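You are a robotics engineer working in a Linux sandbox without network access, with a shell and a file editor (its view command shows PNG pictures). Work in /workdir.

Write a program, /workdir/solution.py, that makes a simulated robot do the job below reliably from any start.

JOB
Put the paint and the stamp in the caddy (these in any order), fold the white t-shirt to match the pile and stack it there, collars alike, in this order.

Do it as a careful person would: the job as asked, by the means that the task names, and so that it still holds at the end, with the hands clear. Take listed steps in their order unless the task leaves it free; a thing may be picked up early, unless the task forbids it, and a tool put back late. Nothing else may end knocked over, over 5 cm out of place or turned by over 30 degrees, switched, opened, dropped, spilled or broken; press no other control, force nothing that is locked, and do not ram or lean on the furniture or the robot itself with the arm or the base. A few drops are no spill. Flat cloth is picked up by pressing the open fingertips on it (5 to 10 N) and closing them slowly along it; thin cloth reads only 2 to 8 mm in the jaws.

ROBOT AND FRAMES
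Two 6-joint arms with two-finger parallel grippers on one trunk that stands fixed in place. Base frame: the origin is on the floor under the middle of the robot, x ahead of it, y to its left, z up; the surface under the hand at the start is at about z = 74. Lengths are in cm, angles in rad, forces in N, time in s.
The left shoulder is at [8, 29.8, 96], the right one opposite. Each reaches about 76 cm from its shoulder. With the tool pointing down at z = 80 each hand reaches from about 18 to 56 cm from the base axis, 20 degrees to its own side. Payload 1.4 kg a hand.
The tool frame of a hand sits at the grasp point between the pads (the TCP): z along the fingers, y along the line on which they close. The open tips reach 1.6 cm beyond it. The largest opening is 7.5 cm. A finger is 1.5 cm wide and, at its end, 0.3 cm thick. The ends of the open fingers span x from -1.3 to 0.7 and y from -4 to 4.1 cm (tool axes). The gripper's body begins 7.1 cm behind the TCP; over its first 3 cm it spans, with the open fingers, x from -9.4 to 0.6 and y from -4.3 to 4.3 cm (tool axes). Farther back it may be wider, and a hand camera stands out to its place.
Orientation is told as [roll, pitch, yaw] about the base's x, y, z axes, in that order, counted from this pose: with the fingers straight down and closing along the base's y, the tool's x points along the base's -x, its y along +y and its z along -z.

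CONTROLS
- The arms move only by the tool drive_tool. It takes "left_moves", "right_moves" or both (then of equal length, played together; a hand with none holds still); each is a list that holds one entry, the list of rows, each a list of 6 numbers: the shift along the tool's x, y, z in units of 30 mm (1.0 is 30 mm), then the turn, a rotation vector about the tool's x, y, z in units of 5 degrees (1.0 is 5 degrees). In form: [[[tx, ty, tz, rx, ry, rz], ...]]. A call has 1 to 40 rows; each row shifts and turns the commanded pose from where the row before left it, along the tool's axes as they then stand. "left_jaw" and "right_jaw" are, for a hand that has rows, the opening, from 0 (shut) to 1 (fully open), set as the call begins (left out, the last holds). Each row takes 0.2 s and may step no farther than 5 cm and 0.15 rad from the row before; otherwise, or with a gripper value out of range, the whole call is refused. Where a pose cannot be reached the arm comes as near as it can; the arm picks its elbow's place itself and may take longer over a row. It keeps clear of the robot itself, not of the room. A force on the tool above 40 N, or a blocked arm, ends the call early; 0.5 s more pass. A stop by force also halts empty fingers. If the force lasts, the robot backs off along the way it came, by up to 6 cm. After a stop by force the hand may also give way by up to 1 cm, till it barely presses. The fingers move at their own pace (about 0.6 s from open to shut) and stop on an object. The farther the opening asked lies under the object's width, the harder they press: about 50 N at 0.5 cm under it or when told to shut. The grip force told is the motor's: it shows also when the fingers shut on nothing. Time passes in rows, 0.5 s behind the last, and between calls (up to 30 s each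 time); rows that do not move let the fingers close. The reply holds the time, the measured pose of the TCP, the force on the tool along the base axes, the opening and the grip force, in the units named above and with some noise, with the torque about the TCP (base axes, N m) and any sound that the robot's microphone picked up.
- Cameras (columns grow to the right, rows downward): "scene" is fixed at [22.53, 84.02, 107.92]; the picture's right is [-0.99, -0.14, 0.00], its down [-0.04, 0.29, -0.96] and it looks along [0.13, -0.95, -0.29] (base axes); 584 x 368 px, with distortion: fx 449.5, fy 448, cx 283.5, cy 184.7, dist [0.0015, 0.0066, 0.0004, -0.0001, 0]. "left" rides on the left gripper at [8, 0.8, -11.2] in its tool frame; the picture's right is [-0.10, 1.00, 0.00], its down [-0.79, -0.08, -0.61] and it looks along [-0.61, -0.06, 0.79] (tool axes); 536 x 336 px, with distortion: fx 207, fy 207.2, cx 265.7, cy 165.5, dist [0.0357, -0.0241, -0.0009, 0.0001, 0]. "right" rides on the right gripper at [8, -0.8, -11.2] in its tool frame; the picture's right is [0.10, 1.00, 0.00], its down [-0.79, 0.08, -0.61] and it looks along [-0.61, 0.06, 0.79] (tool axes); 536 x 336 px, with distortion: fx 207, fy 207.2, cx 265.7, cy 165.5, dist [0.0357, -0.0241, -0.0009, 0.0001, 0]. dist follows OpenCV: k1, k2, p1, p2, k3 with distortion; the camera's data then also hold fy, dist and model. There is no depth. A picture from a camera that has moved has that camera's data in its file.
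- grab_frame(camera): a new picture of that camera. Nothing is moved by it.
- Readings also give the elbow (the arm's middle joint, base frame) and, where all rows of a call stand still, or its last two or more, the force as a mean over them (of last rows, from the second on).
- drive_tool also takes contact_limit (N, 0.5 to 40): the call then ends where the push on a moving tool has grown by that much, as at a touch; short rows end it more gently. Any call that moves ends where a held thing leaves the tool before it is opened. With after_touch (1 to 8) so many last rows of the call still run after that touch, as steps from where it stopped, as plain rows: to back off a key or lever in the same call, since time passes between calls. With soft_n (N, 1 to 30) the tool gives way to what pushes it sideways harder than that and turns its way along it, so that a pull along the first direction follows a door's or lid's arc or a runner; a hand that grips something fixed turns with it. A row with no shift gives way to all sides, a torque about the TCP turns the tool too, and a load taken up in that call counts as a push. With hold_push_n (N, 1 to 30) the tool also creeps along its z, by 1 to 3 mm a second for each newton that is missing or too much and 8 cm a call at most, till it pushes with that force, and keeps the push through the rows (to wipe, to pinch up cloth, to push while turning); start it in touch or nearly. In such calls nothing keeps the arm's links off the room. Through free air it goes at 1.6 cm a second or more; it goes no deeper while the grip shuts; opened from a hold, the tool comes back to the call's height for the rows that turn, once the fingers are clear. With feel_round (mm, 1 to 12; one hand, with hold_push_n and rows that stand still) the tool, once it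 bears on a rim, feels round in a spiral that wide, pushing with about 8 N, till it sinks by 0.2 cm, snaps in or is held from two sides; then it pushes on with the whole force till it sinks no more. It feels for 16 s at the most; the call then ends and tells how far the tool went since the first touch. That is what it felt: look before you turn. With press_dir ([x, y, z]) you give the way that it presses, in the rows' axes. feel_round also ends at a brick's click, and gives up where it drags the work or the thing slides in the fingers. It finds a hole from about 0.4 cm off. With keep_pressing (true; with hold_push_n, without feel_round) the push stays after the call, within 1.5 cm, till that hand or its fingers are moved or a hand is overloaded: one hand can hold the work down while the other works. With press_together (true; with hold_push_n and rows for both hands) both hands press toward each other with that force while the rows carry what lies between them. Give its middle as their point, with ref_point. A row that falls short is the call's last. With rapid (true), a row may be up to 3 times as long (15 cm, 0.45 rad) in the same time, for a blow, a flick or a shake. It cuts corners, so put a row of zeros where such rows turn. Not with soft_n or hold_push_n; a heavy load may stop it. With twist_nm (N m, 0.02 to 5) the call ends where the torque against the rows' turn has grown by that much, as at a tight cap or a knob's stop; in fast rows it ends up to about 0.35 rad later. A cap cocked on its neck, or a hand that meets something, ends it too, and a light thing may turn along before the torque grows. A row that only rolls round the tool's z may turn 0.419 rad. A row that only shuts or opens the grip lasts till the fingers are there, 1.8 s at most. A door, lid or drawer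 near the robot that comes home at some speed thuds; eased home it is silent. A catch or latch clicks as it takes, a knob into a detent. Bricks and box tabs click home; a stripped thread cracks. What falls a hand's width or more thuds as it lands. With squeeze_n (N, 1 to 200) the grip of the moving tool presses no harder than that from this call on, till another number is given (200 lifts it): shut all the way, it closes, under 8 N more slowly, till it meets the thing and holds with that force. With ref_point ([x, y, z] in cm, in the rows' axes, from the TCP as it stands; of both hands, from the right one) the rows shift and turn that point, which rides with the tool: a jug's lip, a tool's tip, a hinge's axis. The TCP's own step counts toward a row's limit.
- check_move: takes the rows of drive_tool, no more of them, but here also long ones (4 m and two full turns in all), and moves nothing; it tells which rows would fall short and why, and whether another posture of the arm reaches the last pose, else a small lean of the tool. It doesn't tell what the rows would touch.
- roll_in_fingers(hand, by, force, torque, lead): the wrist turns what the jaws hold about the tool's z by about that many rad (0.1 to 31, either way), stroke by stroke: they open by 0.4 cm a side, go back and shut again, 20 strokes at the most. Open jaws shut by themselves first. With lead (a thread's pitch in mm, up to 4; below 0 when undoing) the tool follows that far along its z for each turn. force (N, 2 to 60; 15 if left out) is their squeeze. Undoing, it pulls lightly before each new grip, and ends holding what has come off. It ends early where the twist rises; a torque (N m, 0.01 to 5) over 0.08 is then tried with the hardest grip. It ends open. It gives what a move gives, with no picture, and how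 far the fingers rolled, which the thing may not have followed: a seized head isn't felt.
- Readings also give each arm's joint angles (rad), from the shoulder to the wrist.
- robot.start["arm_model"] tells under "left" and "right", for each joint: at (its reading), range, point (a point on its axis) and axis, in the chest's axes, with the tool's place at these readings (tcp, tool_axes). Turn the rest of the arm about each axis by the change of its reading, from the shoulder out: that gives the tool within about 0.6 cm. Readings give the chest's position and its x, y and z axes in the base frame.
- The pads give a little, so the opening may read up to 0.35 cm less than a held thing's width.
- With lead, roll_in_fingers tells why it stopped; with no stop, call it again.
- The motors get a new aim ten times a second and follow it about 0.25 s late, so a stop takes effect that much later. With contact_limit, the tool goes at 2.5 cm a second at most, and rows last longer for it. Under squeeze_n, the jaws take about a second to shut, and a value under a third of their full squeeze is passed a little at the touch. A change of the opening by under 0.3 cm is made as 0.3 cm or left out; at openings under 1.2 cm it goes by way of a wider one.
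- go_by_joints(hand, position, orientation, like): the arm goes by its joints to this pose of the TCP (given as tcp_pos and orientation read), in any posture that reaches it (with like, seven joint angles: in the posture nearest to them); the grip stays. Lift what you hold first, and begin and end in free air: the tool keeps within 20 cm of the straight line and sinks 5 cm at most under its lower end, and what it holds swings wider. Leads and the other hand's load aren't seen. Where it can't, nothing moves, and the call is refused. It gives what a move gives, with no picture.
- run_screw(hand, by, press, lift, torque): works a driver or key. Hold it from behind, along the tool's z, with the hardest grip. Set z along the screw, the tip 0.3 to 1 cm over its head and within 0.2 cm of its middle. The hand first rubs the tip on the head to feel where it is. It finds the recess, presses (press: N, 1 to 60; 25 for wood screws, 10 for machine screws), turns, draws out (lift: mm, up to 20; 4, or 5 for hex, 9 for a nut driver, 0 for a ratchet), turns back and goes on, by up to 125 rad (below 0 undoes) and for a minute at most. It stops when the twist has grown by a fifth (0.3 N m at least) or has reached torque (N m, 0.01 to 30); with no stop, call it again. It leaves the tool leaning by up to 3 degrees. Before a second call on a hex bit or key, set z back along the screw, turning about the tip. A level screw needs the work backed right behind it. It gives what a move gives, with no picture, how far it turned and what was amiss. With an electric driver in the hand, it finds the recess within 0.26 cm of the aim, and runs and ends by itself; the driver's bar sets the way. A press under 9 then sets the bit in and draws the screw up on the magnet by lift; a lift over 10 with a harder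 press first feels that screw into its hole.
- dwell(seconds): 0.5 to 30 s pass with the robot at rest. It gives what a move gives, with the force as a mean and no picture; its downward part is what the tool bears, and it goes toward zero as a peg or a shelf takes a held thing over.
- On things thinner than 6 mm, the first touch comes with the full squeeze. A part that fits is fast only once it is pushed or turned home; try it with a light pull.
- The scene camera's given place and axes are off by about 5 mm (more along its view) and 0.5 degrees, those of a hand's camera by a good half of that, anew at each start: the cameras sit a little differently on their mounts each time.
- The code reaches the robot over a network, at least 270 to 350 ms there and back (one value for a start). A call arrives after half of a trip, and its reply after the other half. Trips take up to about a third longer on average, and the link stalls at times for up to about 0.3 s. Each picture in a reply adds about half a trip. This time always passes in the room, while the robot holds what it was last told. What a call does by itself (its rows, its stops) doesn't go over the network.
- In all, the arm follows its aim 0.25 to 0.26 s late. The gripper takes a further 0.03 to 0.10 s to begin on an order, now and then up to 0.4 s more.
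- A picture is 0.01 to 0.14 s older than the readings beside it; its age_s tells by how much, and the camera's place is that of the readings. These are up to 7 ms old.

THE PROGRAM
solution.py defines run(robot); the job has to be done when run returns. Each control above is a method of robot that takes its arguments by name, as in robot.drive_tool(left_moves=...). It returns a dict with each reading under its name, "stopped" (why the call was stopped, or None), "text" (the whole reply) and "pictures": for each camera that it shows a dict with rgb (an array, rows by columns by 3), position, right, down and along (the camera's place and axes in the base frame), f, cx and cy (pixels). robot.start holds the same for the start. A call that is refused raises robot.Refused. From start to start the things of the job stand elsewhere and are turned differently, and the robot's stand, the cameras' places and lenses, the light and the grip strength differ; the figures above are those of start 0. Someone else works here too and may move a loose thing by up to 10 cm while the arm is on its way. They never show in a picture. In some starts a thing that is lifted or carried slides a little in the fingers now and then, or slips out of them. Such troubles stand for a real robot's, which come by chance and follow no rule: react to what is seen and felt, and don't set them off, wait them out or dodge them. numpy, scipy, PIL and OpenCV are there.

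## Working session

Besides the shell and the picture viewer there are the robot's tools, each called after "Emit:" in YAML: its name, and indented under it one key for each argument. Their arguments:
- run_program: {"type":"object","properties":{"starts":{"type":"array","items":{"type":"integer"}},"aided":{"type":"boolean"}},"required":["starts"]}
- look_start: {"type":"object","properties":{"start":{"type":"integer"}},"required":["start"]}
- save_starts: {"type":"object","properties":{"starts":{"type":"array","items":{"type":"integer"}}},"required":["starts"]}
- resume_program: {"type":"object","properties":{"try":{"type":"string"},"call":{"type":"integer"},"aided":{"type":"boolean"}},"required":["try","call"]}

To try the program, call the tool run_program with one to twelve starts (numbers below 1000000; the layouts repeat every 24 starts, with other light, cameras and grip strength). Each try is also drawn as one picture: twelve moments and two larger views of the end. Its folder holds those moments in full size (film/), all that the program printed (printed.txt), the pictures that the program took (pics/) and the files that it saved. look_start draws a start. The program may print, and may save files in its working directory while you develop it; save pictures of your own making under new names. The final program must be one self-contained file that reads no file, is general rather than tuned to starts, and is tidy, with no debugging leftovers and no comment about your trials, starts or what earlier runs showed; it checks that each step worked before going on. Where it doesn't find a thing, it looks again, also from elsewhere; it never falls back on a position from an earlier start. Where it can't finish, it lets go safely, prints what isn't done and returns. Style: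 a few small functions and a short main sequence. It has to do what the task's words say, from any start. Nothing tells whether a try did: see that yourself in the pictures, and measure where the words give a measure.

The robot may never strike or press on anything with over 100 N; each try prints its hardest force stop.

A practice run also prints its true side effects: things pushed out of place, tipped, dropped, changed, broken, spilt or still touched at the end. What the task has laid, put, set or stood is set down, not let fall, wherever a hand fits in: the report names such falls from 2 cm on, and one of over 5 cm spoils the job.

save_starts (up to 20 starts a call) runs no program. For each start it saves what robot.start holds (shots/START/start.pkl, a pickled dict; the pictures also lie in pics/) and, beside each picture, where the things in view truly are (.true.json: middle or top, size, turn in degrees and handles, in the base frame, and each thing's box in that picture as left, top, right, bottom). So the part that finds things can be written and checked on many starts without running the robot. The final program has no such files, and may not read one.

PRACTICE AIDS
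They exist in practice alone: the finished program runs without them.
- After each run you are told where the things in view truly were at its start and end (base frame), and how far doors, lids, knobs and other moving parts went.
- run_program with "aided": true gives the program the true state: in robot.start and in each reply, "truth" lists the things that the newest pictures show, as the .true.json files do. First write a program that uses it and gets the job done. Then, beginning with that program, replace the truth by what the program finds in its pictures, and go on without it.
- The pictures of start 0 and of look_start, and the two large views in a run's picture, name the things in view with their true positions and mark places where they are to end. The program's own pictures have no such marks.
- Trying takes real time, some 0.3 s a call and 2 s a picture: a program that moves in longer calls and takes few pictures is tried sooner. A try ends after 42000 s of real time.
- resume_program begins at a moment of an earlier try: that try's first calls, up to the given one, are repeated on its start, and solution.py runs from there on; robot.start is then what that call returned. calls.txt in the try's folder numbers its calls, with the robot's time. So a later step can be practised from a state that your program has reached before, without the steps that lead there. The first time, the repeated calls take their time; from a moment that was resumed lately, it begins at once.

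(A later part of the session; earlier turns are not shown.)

View /workdir/runs/035_start51/film.png

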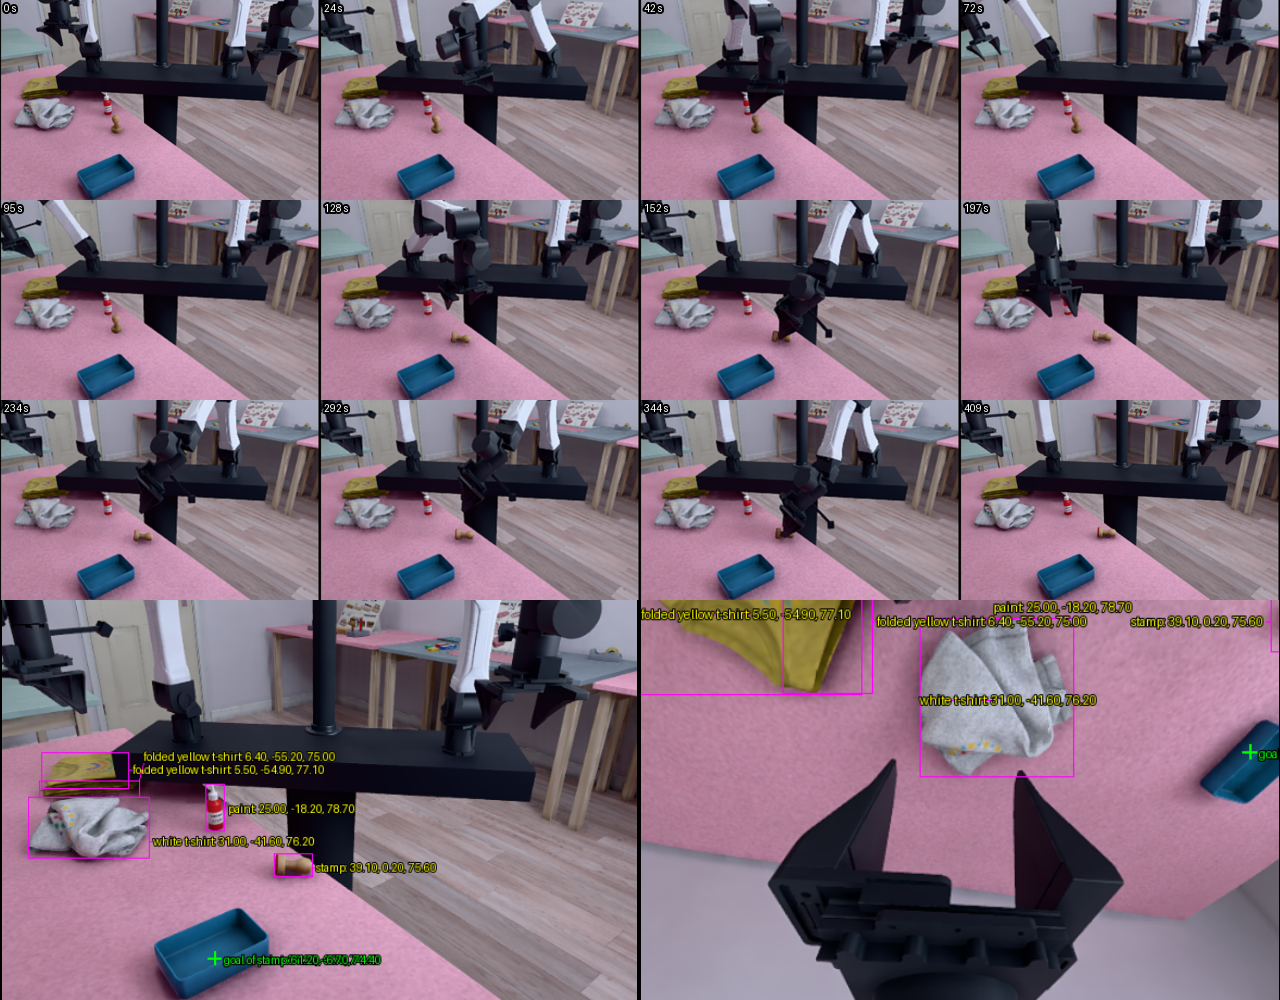

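```bash
cd /workdir/runs; for s in 55 65; do cat 035_start$s/printed.txt | cut -c1-200 | head -5; grep -E "slide_caddy/(move|grip|travel)|plan_slide|slide_caddy/settle" 035_start$s/log.txt | sed -E 's/ w=[0-9]+ / /; s/np.float64//; s/array//g' | cut -c1-250 | head -48; done
```

```text
Not done (make_room): the caddy could not be moved
Not done (fold_and_stack): the shirt could not be opened out
Not done (return_caddy): no way for the arm
plan_slide ((-2.85), 'right', ([ 61.04, -27.86,  77.35]), ([ 0.31,  0.57, -0.76]), ([58.96, 13.08, 77.35]), ([58.11, 16.88, 77.35]))
plan_slide ((0.16), 'right', ([ 61.81, -26.45,  77.4 ]), ([ 0.27,  0.5 , -0.83]), ([ 36.49, -69.97,  77.4 ]), ([ 36.49, -69.97,  77.4 ]))
plan_slide ((0.16), 'right', ([ 61.81, -26.45,  77.4 ]), ([ 0.27,  0.5 , -0.83]), ([ 36.49, -69.97,  77.4 ]), ([ 36.49, -69.97,  77.4 ]))
#86 t=146.1 done/make_room/slide_caddy/travel | l [ 29.64  34.16 100.02] F[-0.2, 0.1, -0.9] o7.51 g0.1 | r [ 60.97 -26.45  87.22] F[3.5, 1.2, -0.9] o2.62 g0.1 right hand out of reach, approached as far as the arm can: row 5 (row 5: the arm can't take
#87 t=147.1 done/make_room/slide_caddy/settle/move | r [ 61.53 -26.48  87.48] F[1.9, 0.2, -0.7] o2.62 g0.1 right hand out of reach, approached as far as the arm can: row 1 (row 1: the arm can't take that pose from this posture; short by 0.7 cm and 0.
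#88 t=148.1 done/make_room/slide_caddy/settle/move | r [ 61.43 -26.45  87.6 ] F[5.1, 0.5, -1.6] o2.62 g0.1 right hand out of reach, approached as far as the arm can: row 1 (row 1: the arm can't take that pose from this posture; short by 0.3 cm and 0.
#89 t=150.3 done/make_room/slide_caddy/move | r [ 61.4  -26.45  77.6 ] F[-6.2, 1.1, -0.3] o2.62 g0.1
#90 t=153.1 done/make_room/slide_caddy/grip | r [ 61.89 -26.39  77.59] F[-0.9, -0.9, 0.2] o0.0 g40.0
#91 t=161.3 done/make_room/slide_caddy/move | r [ 37.03 -70.01  77.62] F[-1.0, 2.9, 0.4] o0.0 g40.3
#92 t=163.3 done/make_room/slide_caddy/grip | r [ 37.02 -70.    77.62] F[-0.5, 2.0, 0.1] o2.59 g0.1
#93 t=165.5 done/make_room/slide_caddy/move | r [ 37.19 -70.09  87.84] F[-0.8, 2.3, -1.3] o2.59 g0.1
plan_slide ((-0.19), 'right', ([ 62.72, -28.52,  77.35]), ([ 0.25,  0.6 , -0.76]), ([ 34.89, -70.11,  77.35]), ([ 34.89, -70.11,  77.35]))
#112 t=198.9 done/make_room/slide_caddy/travel | l [29.62 34.18 99.98] F[0.4, 0.3, 0.5] o7.51 g0.0 | r [ 62.22 -28.44  86.94] F[-0.2, -0.3, 0.3] o2.57 g0.1 right hand out of reach, approached as far as the arm can: row 7 (row 7: the arm can't take th
#113 t=199.9 done/make_room/slide_caddy/settle/move | r [ 62.43 -28.46  87.05] F[2.6, -0.7, -0.3] o2.57 g0.1 right hand out of reach, approached as far as the arm can: row 1 (row 1: the arm can't take that pose from this posture; short by 0.7 cm and 
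#114 t=200.9 done/make_room/slide_caddy/settle/move | r [ 62.41 -28.45  87.16] F[2.1, 0.8, -0.3] o2.57 g0.0 right hand out of reach, approached as far as the arm can: row 1 (row 1: the arm can't take that pose from this posture; short by 0.4 cm and 0
#115 t=202.7 done/make_room/slide_caddy/move | r [ 62.41 -28.4   81.3 ] F[3.3, -0.3, -0.6] o2.57 g0.0 right hand out of reach, approached as far as the arm can: row 5 (row 5: the arm can't take that pose from this posture; short by 1.4 cm and 0.017 r
#116 t=204.1 done/make_room/slide_caddy/grip | r [ 62.25 -28.4   80.99] F[2.5, -0.4, -1.4] o2.57 g0.1
#117 t=205.3 done/make_room/slide_caddy/move | r [ 62.86 -28.41  84.76] F[-2.8, 0.2, 1.2] o2.57 g0.1 right hand out of reach, approached as far as the arm can: row 2 (row 2: the arm can't take that pose from this posture; short by 1.9 cm and 0.017 ra
plan_slide ((-0.2), 'right', ([ 62.69, -28.55,  77.35]), ([ 0.24,  0.6 , -0.76]), ([ 34.89, -70.11,  77.35]), ([ 34.89, -70.11,  77.35]))
#136 t=240.7 done/make_room/slide_caddy/travel | l [ 29.65  34.19 100.  ] F[0.3, -0.8, -1.2] o7.51 g0.0 | r [ 62.19 -28.31  86.57] F[1.4, 0.6, -1.5] o2.65 g0.1 right hand out of reach, approached as far as the arm can: row 7 (row 7: the arm can't tak
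#137 t=241.7 done/make_room/slide_caddy/settle/move | r [ 62.4  -28.48  86.18] F[5.3, -0.2, -1.5] o2.65 g0.0 right hand out of reach, approached as far as the arm can: row 1 (row 1: the arm can't take that pose from this posture; short by 1.0 cm and 
#138 t=242.7 done/make_room/slide_caddy/settle/move | r [ 62.17 -28.46  85.97] F[3.4, -0.5, -1.8] o2.65 g0.1 right hand out of reach, approached as far as the arm can: row 1 (row 1: the arm can't take that pose from this posture; short by 1.2 cm and 
#139 t=244.2 done/make_room/slide_caddy/move | r [ 62.78 -28.33  84.04] F[-4.8, 0.4, 0.2] o2.65 g0.0 right hand out of reach, approached as far as the arm can: row 3 (row 3: the arm can't take that pose from this posture; short by 0.7 cm and 0.0 rad)
#140 t=245.6 done/make_room/slide_caddy/grip | r [ 62.89 -28.51  84.18] F[-0.8, -0.9, 0.2] o2.65 g0.0
#141 t=247.8 done/make_room/slide_caddy/move | r [ 62.93 -28.71  94.53] F[-6.8, 1.6, -1.5] o2.65 g0.1
plan_slide ((-0.17), 'right', ([ 62.66, -28.55,  77.35]), ([ 0.25,  0.6 , -0.76]), ([ 34.89, -70.11,  77.35]), ([ 34.89, -70.11,  77.35]))
#160 t=283.0 done/make_room/slide_caddy/travel | l [ 29.61  34.19 100.  ] F[0.2, -0.2, -0.6] o7.51 g0.0 | r [ 62.11 -28.48  86.5 ] F[5.3, -0.2, -0.6] o2.62 g0.1 right hand out of reach, approached as far as the arm can: row 7 (row 7: the arm can't ta
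#161 t=284.0 done/make_room/slide_caddy/settle/move | r [ 62.56 -28.5   86.83] F[3.5, 0.6, 0.4] o2.62 g0.1 right hand out of reach, approached as far as the arm can: row 1 (row 1: the arm can't take that pose from this posture; short by 1.0 cm and 0.
#162 t=285.2 done/make_room/slide_caddy/settle/move | r [ 63.   -28.51  88.26] F[-3.3, 0.1, 1.3] o2.62 g0.1 right hand out of reach, approached as far as the arm can: row 1 (row 1: the arm can't take that pose from this posture; short by 0.6 cm and 0
#163 t=287.2 done/make_room/slide_caddy/move | r [ 62.04 -28.4   80.76] F[1.9, 0.1, 0.3] o2.62 g0.1 right hand out of reach, approached as far as the arm can: row 6 (row 6: the arm can't take that pose from this posture; short by 0.6 cm and 0.017 rad
#164 t=288.6 done/make_room/slide_caddy/grip | r [ 62.03 -28.38  80.72] F[2.0, 0.3, 1.0] o2.62 g0.1
#165 t=290.0 done/make_room/slide_caddy/move | r [ 61.64 -28.39  82.15] F[-4.1, 0.8, 0.7] o2.62 g0.2 right hand out of reach, approached as far as the arm can: row 2 (row 2: the arm can't take that pose from this posture; short by 2.0 cm and 0.0 rad)
plan_slide ((-3.14), 'right', ([ 67.39, -27.18,  77.44]), ([-0.01,  0.1 , -1.  ]), ([ 62.14, -25.84,  77.44]), ([ 62.14, -25.84,  77.44]))
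Not done (fold_and_stack): the shirt could not be opened out
Not done (return_caddy): the caddy could not be moved
plan_slide ((-0.26), 'left', ([21.78, 18.41, 77.5 ]), ([-0.09, -0.04, -1.  ]), ([24.93, 21.6 , 77.5 ]), ([49.85, 52.06, 77.5 ]))
plan_slide ((0.12), 'right', ([24.78, 10.67, 77.5 ]), ([-0.09, -0.04, -1.  ]), ([25.34,  1.86, 77.5 ]), ([ 20.14, -62.48,  77.5 ]))
plan_slide ((0.12), 'right', ([24.78, 10.67, 77.5 ]), ([-0.09, -0.04, -1.  ]), ([25.34,  1.86, 77.5 ]), ([ 20.14, -62.48,  77.5 ]))
#82 t=155.3 done/make_room/slide_caddy/travel | l [29.6  34.27 99.98] F[0.9, -0.5, 0.0] o7.5 g0.0 | r [24.52 10.47 87.79] F[-5.7, -7.4, -1.4] o2.58 g0.0
#83 t=156.3 done/make_room/slide_caddy/settle/move | r [24.67 10.68 87.49] F[-1.4, -4.2, 0.7] o2.58 g0.0
#84 t=158.5 done/make_room/slide_caddy/move | r [24.88 11.02 77.94] F[2.3, 6.0, 0.1] o2.58 g0.1
#85 t=161.3 done/make_room/slide_caddy/grip | r [24.82 10.92 77.56] F[0.7, -0.5, 0.7] o0.25 g17.0
#86 t=169.5 done/make_room/slide_caddy/move | r [ 20.59 -40.69  77.5 ] F[-0.9, 2.2, 1.1] o0.27 g15.2 right hand out of reach, approached as far as the arm can: row 37 (row 37: the arm would meet the robot's body; short by 1.1 cm and 0.035 rad)
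#87 t=171.1 done/make_room/slide_caddy/grip | r [ 20.63 -40.68  77.59] F[-0.2, 0.7, 0.8] o2.56 g0.1
#88 t=173.3 done/make_room/slide_caddy/move | r [ 20.62 -40.63  88.4 ] F[-1.6, 2.9, -1.4] o2.56 g0.0
plan_slide ((0.2), 'right', ([ 27.03, -34.93,  77.47]), ([ 0.15, -0.36, -0.92]), ([ 28.71, -63.13,  77.47]), ([ 28.71, -63.13,  77.47]))
#107 t=206.1 done/make_room/slide_caddy/travel | l [ 29.65  34.23 100.  ] F[0.5, 0.1, -0.4] o7.5 g0.1 | r [ 27.06 -34.87  87.44] F[2.1, -0.9, 1.0] o2.62 g0.1
#108 t=208.3 done/make_room/slide_caddy/move | r [ 27.15 -34.94  77.52] F[-0.5, 0.3, 2.4] o2.62 g0.0
#109 t=211.1 done/make_room/slide_caddy/grip | r [ 27.09 -34.98  77.41] F[1.1, 0.0, -0.6] o0.23 g29.2
#110 t=216.7 done/make_room/slide_caddy/move | r [ 28.61 -62.94  77.86] F[-0.4, 0.9, -0.3] o0.23 g29.3
#111 t=218.3 done/make_room/slide_caddy/grip | r [ 28.65 -63.    77.87] F[-1.1, 0.9, 0.1] o2.65 g0.0
#112 t=220.6 done/make_room/slide_caddy/move | r [ 28.68 -62.9   88.5 ] F[-0.2, 1.8, -1.6] o2.65 g0.0
plan_slide ((0.34), 'right', ([ 44.74, -39.87,  79.87]), ([ 0.17,  0.1 , -0.98]), ([40.75, -8.66, 79.87]), ([40.75, -8.66, 79.87]))
plan_slide ((0.34), 'right', ([ 41.82, -17.83,  79.87]), ([ 0.16, -0.12, -0.98]), ([ 45.99, -48.32,  79.87]), ([ 45.99, -48.32,  79.87]))
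plan_slide ((0.14), 'right', ([ 20.35, -60.91,  77.5 ]), ([ 0.03,  0.09, -1.  ]), ([24.1 ,  3.63, 77.5 ]), ([23.38, 10.13, 77.5 ]))
#684 t=1451.8 done/return_caddy/slide_caddy/travel | l [29.67 34.18 99.97] F[0.7, 0.4, 0.4] o3.53 g0.0 | r [ 20.33 -60.84  87.34] F[2.3, -5.6, -0.3] o2.62 g0.1
#685 t=1454.0 done/return_caddy/slide_caddy/move | r [ 20.41 -61.13  77.84] F[-0.1, 2.1, 1.1] o2.62 g0.1
#686 t=1456.8 done/return_caddy/slide_caddy/grip | r [ 20.39 -60.99  77.67] F[0.4, -2.4, 0.2] o0.25 g24.1
#687 t=1460.2 done/return_caddy/slide_caddy/move | r [ 19.81 -42.73  77.49] F[-0.3, 1.1, 0.6] o0.25 g23.6 right hand out of reach, approached as far as the arm can: row 13 (row 13: the arm would meet the robot's body; short by 1.3 cm and 0.035 rad)
#688 t=1461.8 done/return_caddy/slide_caddy/grip | r [ 19.8  -42.68  77.53] F[0.8, -1.4, -0.6] o2.54 g0.0
#689 t=1464.1 done/return_caddy/slide_caddy/move | r [ 19.73 -42.54  88.54] F[0.4, 0.5, -1.3] o2.54 g0.0
plan_slide ((-0.41), 'right', ([ 27.53, -40.73,  77.5 ]), ([ 0.03, -0.1 , -1.  ]), ([26.18, 11.21, 77.5 ]), ([26.18, 11.21, 77.5 ]))
#747 t=1553.9 done/return_caddy/slide_caddy/travel | l [29.64 34.17 99.97] F[-1.3, -0.1, -0.8] o7.5 g0.0 | r [ 27.49 -40.9   87.78] F[2.0, -0.8, 0.1] o2.62 g0.0 right hand out of reach, approached as far as the arm can: row 14 (row 14: joint 6 at its
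#748 t=1554.9 one/return_caddy/slide_caddy/settle/move | r [ 27.63 -40.68  87.78] F[-0.8, -0.2, 0.2] o2.62 g0.0 right hand out of reach, approached as far as the arm can: row 1 (row 1: joint 6 at its end (1 is at the shoulder); short by 0.2 cm and 0.
#749 t=1555.9 one/return_caddy/slide_caddy/settle/move | r [ 27.7  -40.54  87.76] F[0.6, -1.6, 0.9] o2.62 g0.0 right hand out of reach, approached as far as the arm can: row 1 (row 1: joint 6 at its end (1 is at the shoulder); short by 0.3 cm and 0.0
#750 t=1557.1 done/return_caddy/slide_caddy/move | r [ 27.62 -40.53  86.34] F[0.8, -0.9, 1.8] o2.62 g0.1 right hand out of reach, approached as far as the arm can: row 2 (row 2: joint 6 at its end (1 is at the shoulder); short by 1.5 cm and 0.017 rad
#751 t=1558.5 done/return_caddy/slide_caddy/grip | r [ 27.61 -40.53  86.34] F[0.9, 0.3, 0.7] o2.62 g0.1
#752 t=1560.5 done/return_caddy/slide_caddy/move | r [ 27.55 -40.42  96.99] F[0.1, 0.2, -3.1] o2.62 g0.1
plan_slide ((-0.41), 'right', ([ 27.53, -40.77,  77.5 ]), ([ 0.03, -0.1 , -1.  ]), ([26.18, 11.21, 77.5 ]), ([26.18, 11.21, 77.5 ]))
#810 t=1651.9 done/return_caddy/slide_caddy/travel | l [ 29.66  34.1  100.01] F[0.6, 0.0, 0.2] o7.5 g0.0 | r [ 27.49 -40.99  87.69] F[-1.9, 0.4, -0.7] o2.62 g0.2 right hand out of reach, approached as far as the arm can: row 14 (row 14: joint 6 at it
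#811 t=1652.9 one/return_caddy/slide_caddy/settle/move | r [ 27.59 -40.77  87.69] F[0.2, -0.7, 0.2] o2.62 g0.1 right hand out of reach, approached as far as the arm can: row 1 (row 1: joint 6 at its end (1 is at the shoulder); short by 0.2 cm and 0.0
#812 t=1654.1 done/return_caddy/slide_caddy/move | r [ 27.71 -40.51  85.7 ] F[-0.1, -0.1, 0.8] o2.62 g0.1 right hand out of reach, approached as far as the arm can: row 2 (row 2: joint 6 at its end (1 is at the shoulder); short by 0.8 cm and 0.017 ra
#813 t=1655.5 done/return_caddy/slide_caddy/grip | r [ 27.71 -40.5   85.7 ] F[-0.1, -1.0, -0.3] o2.62 g0.0
#814 t=1657.5 done/return_caddy/slide_caddy/move | r [ 27.54 -40.45  96.25] F[-2.9, 0.6, -2.8] o2.62 g0.0
plan_slide ((-0.39), 'right', ([ 27.55, -40.78,  77.5 ]), ([ 0.03, -0.1 , -1.  ]), ([26.18, 11.21, 77.5 ]), ([26.18, 11.21, 77.5 ]))
#872 t=1748.2 done/return_caddy/slide_caddy/travel | l [ 29.62  34.19 100.04] F[0.5, 0.3, 0.2] o7.5 g0.1 | r [ 27.56 -40.99  87.75] F[3.2, -1.1, -0.7] o2.62 g0.1 right hand out of reach, approached as far as the arm can: row 14 (row 14: joint 6 at it
#873 t=1749.2 one/return_caddy/slide_caddy/settle/move | r [ 27.56 -40.78  87.7 ] F[1.4, -0.6, 0.6] o2.62 g0.1 right hand out of reach, approached as far as the arm can: row 1 (row 1: joint 6 at its end (1 is at the shoulder); short by 0.2 cm and 0.0
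#874 t=1750.3 done/return_caddy/slide_caddy/move | r [ 27.69 -40.53  85.68] F[-0.5, -0.7, 1.3] o2.62 g0.1 right hand out of reach, approached as far as the arm can: row 2 (row 2: joint 6 at its end (1 is at the shoulder); short by 0.8 cm and 0.017 ra
#875 t=1751.8 done/return_caddy/slide_caddy/grip | r [ 27.68 -40.53  85.68] F[0.5, -0.8, 1.6] o2.62 g0.1
#876 t=1753.8 done/return_caddy/slide_caddy/move | r [ 27.57 -40.44  96.24] F[-0.5, -0.2, -2.1] o2.62 g0.0
```

```bash
cd /workdir/runs; for s in 48 57 61 52; do echo == $s; cat 035_start$s/printed.txt | cut -c1-200 | head -5; grep -E "^(see_again|push|PACKET)|push_stack/move" 035_start$s/log.txt | sed -E 's/ w=[0-9]+ / /; s/np.float64//g; s/array//g' | cut -c1-230 | head -30; done
```

```text
== 48
Not done (fold_and_stack): the shirt is not folded neatly on the pile
Not done (return_pile): the pile was not found
see_again (([ 41.72, -13.04]), 14, (0.33239874359119964)) TRUE [([42.1, -12.8, 77.1], 15.0), ([43.1, -11.8, 75.0], 13.0)]
PACKET [-12.48   8.61  -8.28   7.97] size [21.1  16.25] out [1.88 0.78 0.02 0.15] print [-4.56  0.63] area 284.75 fill 0.8305102811536687 pile [ 41.72 -13.04] 0.24319240978367412
see_again (([ 41.18, -12.07]), 17, (0.5118508897253911)) TRUE [([42.1, -12.8, 77.1], 15.0), ([43.1, -11.8, 75.0], 13.0)]
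push 1.18 right [37.99 -1.87 76.65] [ 0.09 -0.28 -0.96] stroke [ 0.98 -7.94] shift [  2.52 -20.3 ] turn 0.16
#369 t=770.4 ne/return_pile/push_home/push_stack/move | r [37.26  0.77 77.  ] F[0.4, 0.3, 0.5] o0.0 g36.2
#370 t=773.2 ne/return_pile/push_home/push_stack/move | r [38.81 -9.89 76.28] F[3.4, 5.5, -2.4] o0.0 g36.5
#371 t=775.1 ne/return_pile/push_home/push_stack/move | r [38.28 -8.23 86.65] F[-0.4, 0.6, -0.3] o0.0 g36.2
see_again (([ 42.35, -19.89]), 14, (1.0172087229479896)) TRUE [([44.2, -18.9, 77.1], 21.0), ([45.1, -18.2, 75.0], 19.0)]
see_again (([ 42.22, -19.3 ]), 17, (1.1200876242152211)) TRUE [([44.2, -18.9, 77.1], 21.0), ([45.1, -18.2, 75.0], 19.0)]
== 57
Not done (return_pile): the pile was not found
see_again (([ 37.09, -13.58]), 347, (0.09321172801948344)) TRUE [([37.6, -13.6, 77.1], -14.0), ([38.6, -13.7, 75.0], -17.0)]
PACKET [-11.06  10.22  -9.21   9.84] size [21.29 19.05] out [0.76 0.49 0.02 0.33] print [-2.64 -1.57] area 393.5625 fill 0.9704010865036933 pile [ 37.09 -13.58] 6.0501010902175105
see_again (([ 36.53, -13.23]), 347, (0.7001917665401997)) TRUE [([37.6, -13.6, 77.1], -14.0), ([38.6, -13.7, 75.0], -17.0)]
push 1.0 left [33.85 -1.43 76.67] [-0.09 -0.39 -0.91] stroke [ 1.77 -7.8 ] shift [ 10.74 -35.03] turn 0.07
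#381 t=810.2 ne/return_pile/push_home/push_stack/move | l [34.46  1.22 76.83] F[0.0, 0.9, 1.5] o0.0 g43.4
#382 t=813.0 ne/return_pile/push_home/push_stack/move | l [35.34 -9.22 76.39] F[-3.2, 3.3, 1.3] o0.0 g43.7
#383 t=815.0 ne/return_pile/push_home/push_stack/move | l [36.3  -6.92 86.24] F[-1.6, 0.4, -2.1] o0.0 g43.3
see_again (([ 37.74, -19.59]), 365, (0.7916874779519938)) TRUE [([39.1, -19.6, 77.1], -1.0), ([40.2, -19.5, 75.0], -3.0)]
push 1.05 right [37.1  -8.92 76.65] [ 0.02 -0.29 -0.96] stroke [ 2.52 -7.59] shift [  9.53 -28.67] turn -0.24
#389 t=826.3 ne/return_pile/push_home/push_stack/move | r [36.77 -6.12 76.97] F[-2.1, -0.8, 0.4] o0.0 g45.1
#390 t=829.4 ne/return_pile/push_home/push_stack/move | r [ 39.63 -16.64  76.38] F[0.6, 2.0, -0.3] o0.0 g45.4
#391 t=831.2 ne/return_pile/push_home/push_stack/move | r [ 39.42 -14.62  86.59] F[-0.3, -0.9, -1.2] o0.0 g45.2
see_again (([ 37.92, -26.96]), 362, (0.8596075718249567)) TRUE [([39.5, -27.1, 77.1], -1.0), ([40.6, -26.9, 75.0], -3.0)]
see_again (([ 37.85, -27.75]), 366, (0.6541410135448459)) TRUE [([39.5, -27.1, 77.1], -1.0), ([40.6, -26.9, 75.0], -3.0)]
push 1.14 right [ 36.4  -17.15  76.65] [ 0.03 -0.29 -0.96] stroke [ 3.33 -7.27] shift [  9.41 -20.52] turn -0.25
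#403 t=854.5 ne/return_pile/push_home/push_stack/move | r [ 36.18 -14.28  76.93] F[0.7, 0.0, 0.8] o0.0 g42.8
#404 t=857.4 ne/return_pile/push_home/push_stack/move | r [ 39.64 -24.71  76.43] F[-0.5, 1.0, 0.1] o0.0 g43.2
#405 t=859.2 ne/return_pile/push_home/push_stack/move | r [ 39.53 -22.42  86.64] F[0.7, -0.1, -0.7] o0.0 g42.5
see_again (([ 38.77, -35.04]), 358, (0.8404948052256176)) TRUE [([40.4, -35.1, 77.1], 3.0), ([41.7, -34.5, 75.0], 1.0)]
see_again (([ 38.14, -35.39]), 366, (0.8897823565261721)) TRUE [([40.4, -35.1, 77.1], 3.0), ([41.7, -34.5, 75.0], 1.0)]
== 61
Not done (return_pile): the pile was not found
see_again (([ 37.44, -14.88]), 353, (0.47438212460313584)) TRUE [([37.8, -14.5, 77.1], -6.0), ([38.8, -14.9, 75.0], -9.0)]
PACKET [-10.08  10.98  -6.92  10.11] size [21.06 17.03] out [1.79 0.19 0.41 0.36] print [-3.85  0.62] area 350.5625 fill 0.9774598903141697 pile [ 37.44 -14.88] 6.166165436017094
see_again (([ 37.31, -14.83]), 353, (0.4465129995963831)) TRUE [([37.8, -14.4, 77.1], -6.0), ([38.8, -14.9, 75.0], -9.0)]
see_again (([ 30.45, -54.93]), 357, (0.33232010163901005)) TRUE [([30.4, -55.5, 77.1], -7.0), ([31.4, -55.8, 75.0], -9.0)]
see_again (([ 37.28, -14.41]), 355, (0.13896589419912977)) TRUE [([37.8, -14.7, 77.1], -9.0), ([38.7, -15.1, 75.0], -12.0)]
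PACKET [-13.55   9.94  -8.05   9.4 ] size [23.49 17.46] out [0.23 0.07 0.39 0.8 ] print [-2.61 -1.21] area 399.875 fill 0.975025042202311 pile [ 37.28 -14.41] 6.187473570098474
see_again (([ 35.05, -14.98]), 362, (0.8516800838694524)) TRUE [([37.8, -14.7, 77.1], -9.0), ([38.7, -15.1, 75.0], -12.0)]
see_again (([ 35.78, -13.44]), 353, (0.8435266593962274)) TRUE [([37.8, -14.7, 77.1], -9.0), ([38.7, -15.1, 75.0], -12.0)]
== 52
Not done (fold_and_stack): the pile was not found
see_again (([ 43.4 , -12.82]), 21, (0.24266084420218098)) TRUE [([43.6, -12.7, 77.1], 20.0), ([44.4, -11.9, 75.0], 18.0)]
PACKET [-8.57 10.53 -9.2   9.73] size [19.09 18.93] out [0.39 0.31 0.04 0.1 ] print [-1.62 -0.94] area 344.0 fill 0.951815546039802 pile [ 43.4  -12.82] 0.36010533357726293
see_again (([ 42.75, -13.04]), 19, (0.11046906653640552)) TRUE [([43.0, -12.7, 77.1], 17.0), ([44.1, -11.8, 75.0], 15.0)]
see_again None TRUE [([43.1, -12.9, 77.1], 17.0), ([44.1, -11.9, 75.0], 15.0)]
see_again None TRUE [([43.1, -12.9, 77.1], 17.0), ([44.1, -11.9, 75.0], 15.0)]
see_again (([ 43.76, -14.33]), 18, (0.6022221803424231)) TRUE [([43.1, -12.9, 77.1], 17.0), ([44.1, -11.9, 75.0], 15.0)]
push 1.07 right [37.59 -5.11 76.65] [ 0.09 -0.28 -0.96] stroke [ 2.7  -7.53] shift [  9.65 -26.93] turn 0.27
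#445 t=868.6 ne/return_pile/push_home/push_stack/move | r [36.76 -2.36 76.82] F[-2.2, -3.9, 1.4] o0.0 g39.4
#446 t=871.4 ne/return_pile/push_home/push_stack/move | r [ 40.19 -12.95  76.31] F[-0.6, 0.1, -0.9] o0.0 g39.6
#447 t=873.2 ne/return_pile/push_home/push_stack/move | r [ 39.66 -10.84  86.73] F[0.1, -1.1, -1.8] o0.0 g39.2
see_again (([ 49.19, -21.05]), 39, (0.46803003654785125)) TRUE [([48.3, -20.0, 77.1], 34.0), ([48.9, -19.4, 75.0], 32.0)]
push 1.18 right [46.62 -9.39 76.65] [ 0.19 -0.23 -0.96] stroke [ 1.81 -7.79] shift [  4.22 -20.22] turn -0.09
#453 t=886.1 ne/return_pile/push_home/push_stack/move | r [44.95 -7.05 76.83] F[2.0, 0.9, 2.3] o0.0 g38.5
#454 t=888.9 ne/return_pile/push_home/push_stack/move | r [ 49.37 -16.73  77.04] F[0.7, 2.7, 2.9] o0.0 g38.7
#455 t=890.7 ne/return_pile/push_home/push_stack/move | r [ 46.87 -16.13  86.48] F[1.5, 1.8, -1.9] o0.0 g38.4
see_again (([ 50.06, -28.74]), 24, (0.5779141665101374)) TRUE [([49.3, -27.4, 77.1], 20.0), ([50.3, -26.5, 75.0], 18.0)]
push 1.41 right [ 45.47 -19.09  76.65] [ 0.12 -0.27 -0.96] stroke [ 2.07 -7.73] shift [  3.35 -12.52] turn 0.17
#461 t=904.6 ne/return_pile/push_home/push_stack/move | r [ 44.44 -16.67  76.91] F[0.2, 0.7, 1.4] o0.0 g33.8
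#462 t=907.2 ne/return_pile/push_home/push_stack/move | r [ 48.05 -26.61  77.16] F[-0.5, 1.9, 1.6] o0.0 g33.8
#463 t=909.0 ne/return_pile/push_home/push_stack/move | r [ 46.44 -25.2   86.5 ] F[-0.5, -0.3, -1.4] o0.0 g33.3
see_again (([ 53.41, -36.06]), 30, (0.5363103659033215)) TRUE [([52.7, -35.0, 77.1], 25.0), ([53.6, -34.4, 75.0], 23.0)]
push 1.72 right [ 50.82 -25.23  76.65] [ 0.15 -0.26 -0.96] stroke [ 0.37 -5.18] shift [ 0.  -5.2] turn 0.07
#469 t=922.5 ne/return_pile/push_home/push_stack/move | r [ 49.49 -22.89  77.01] F[0.0, 0.5, 1.8] o0.0 g39.8
#470 t=925.0 ne/return_pile/push_home/push_stack/move | r [ 52.01 -29.81  76.95] F[-1.2, 2.1, 1.0] o0.0 g39.5
#471 t=926.7 ne/return_pile/push_home/push_stack/move | r [ 49.87 -28.86  86.38] F[0.6, -0.6, -1.0] o0.0 g39.2
see_again (([ 54.11, -40.93]), 26, (0.5355152006288275)) TRUE [([53.7, -40.0, 77.1], 22.0), ([54.7, -39.1, 75.0], 19.0)]
```

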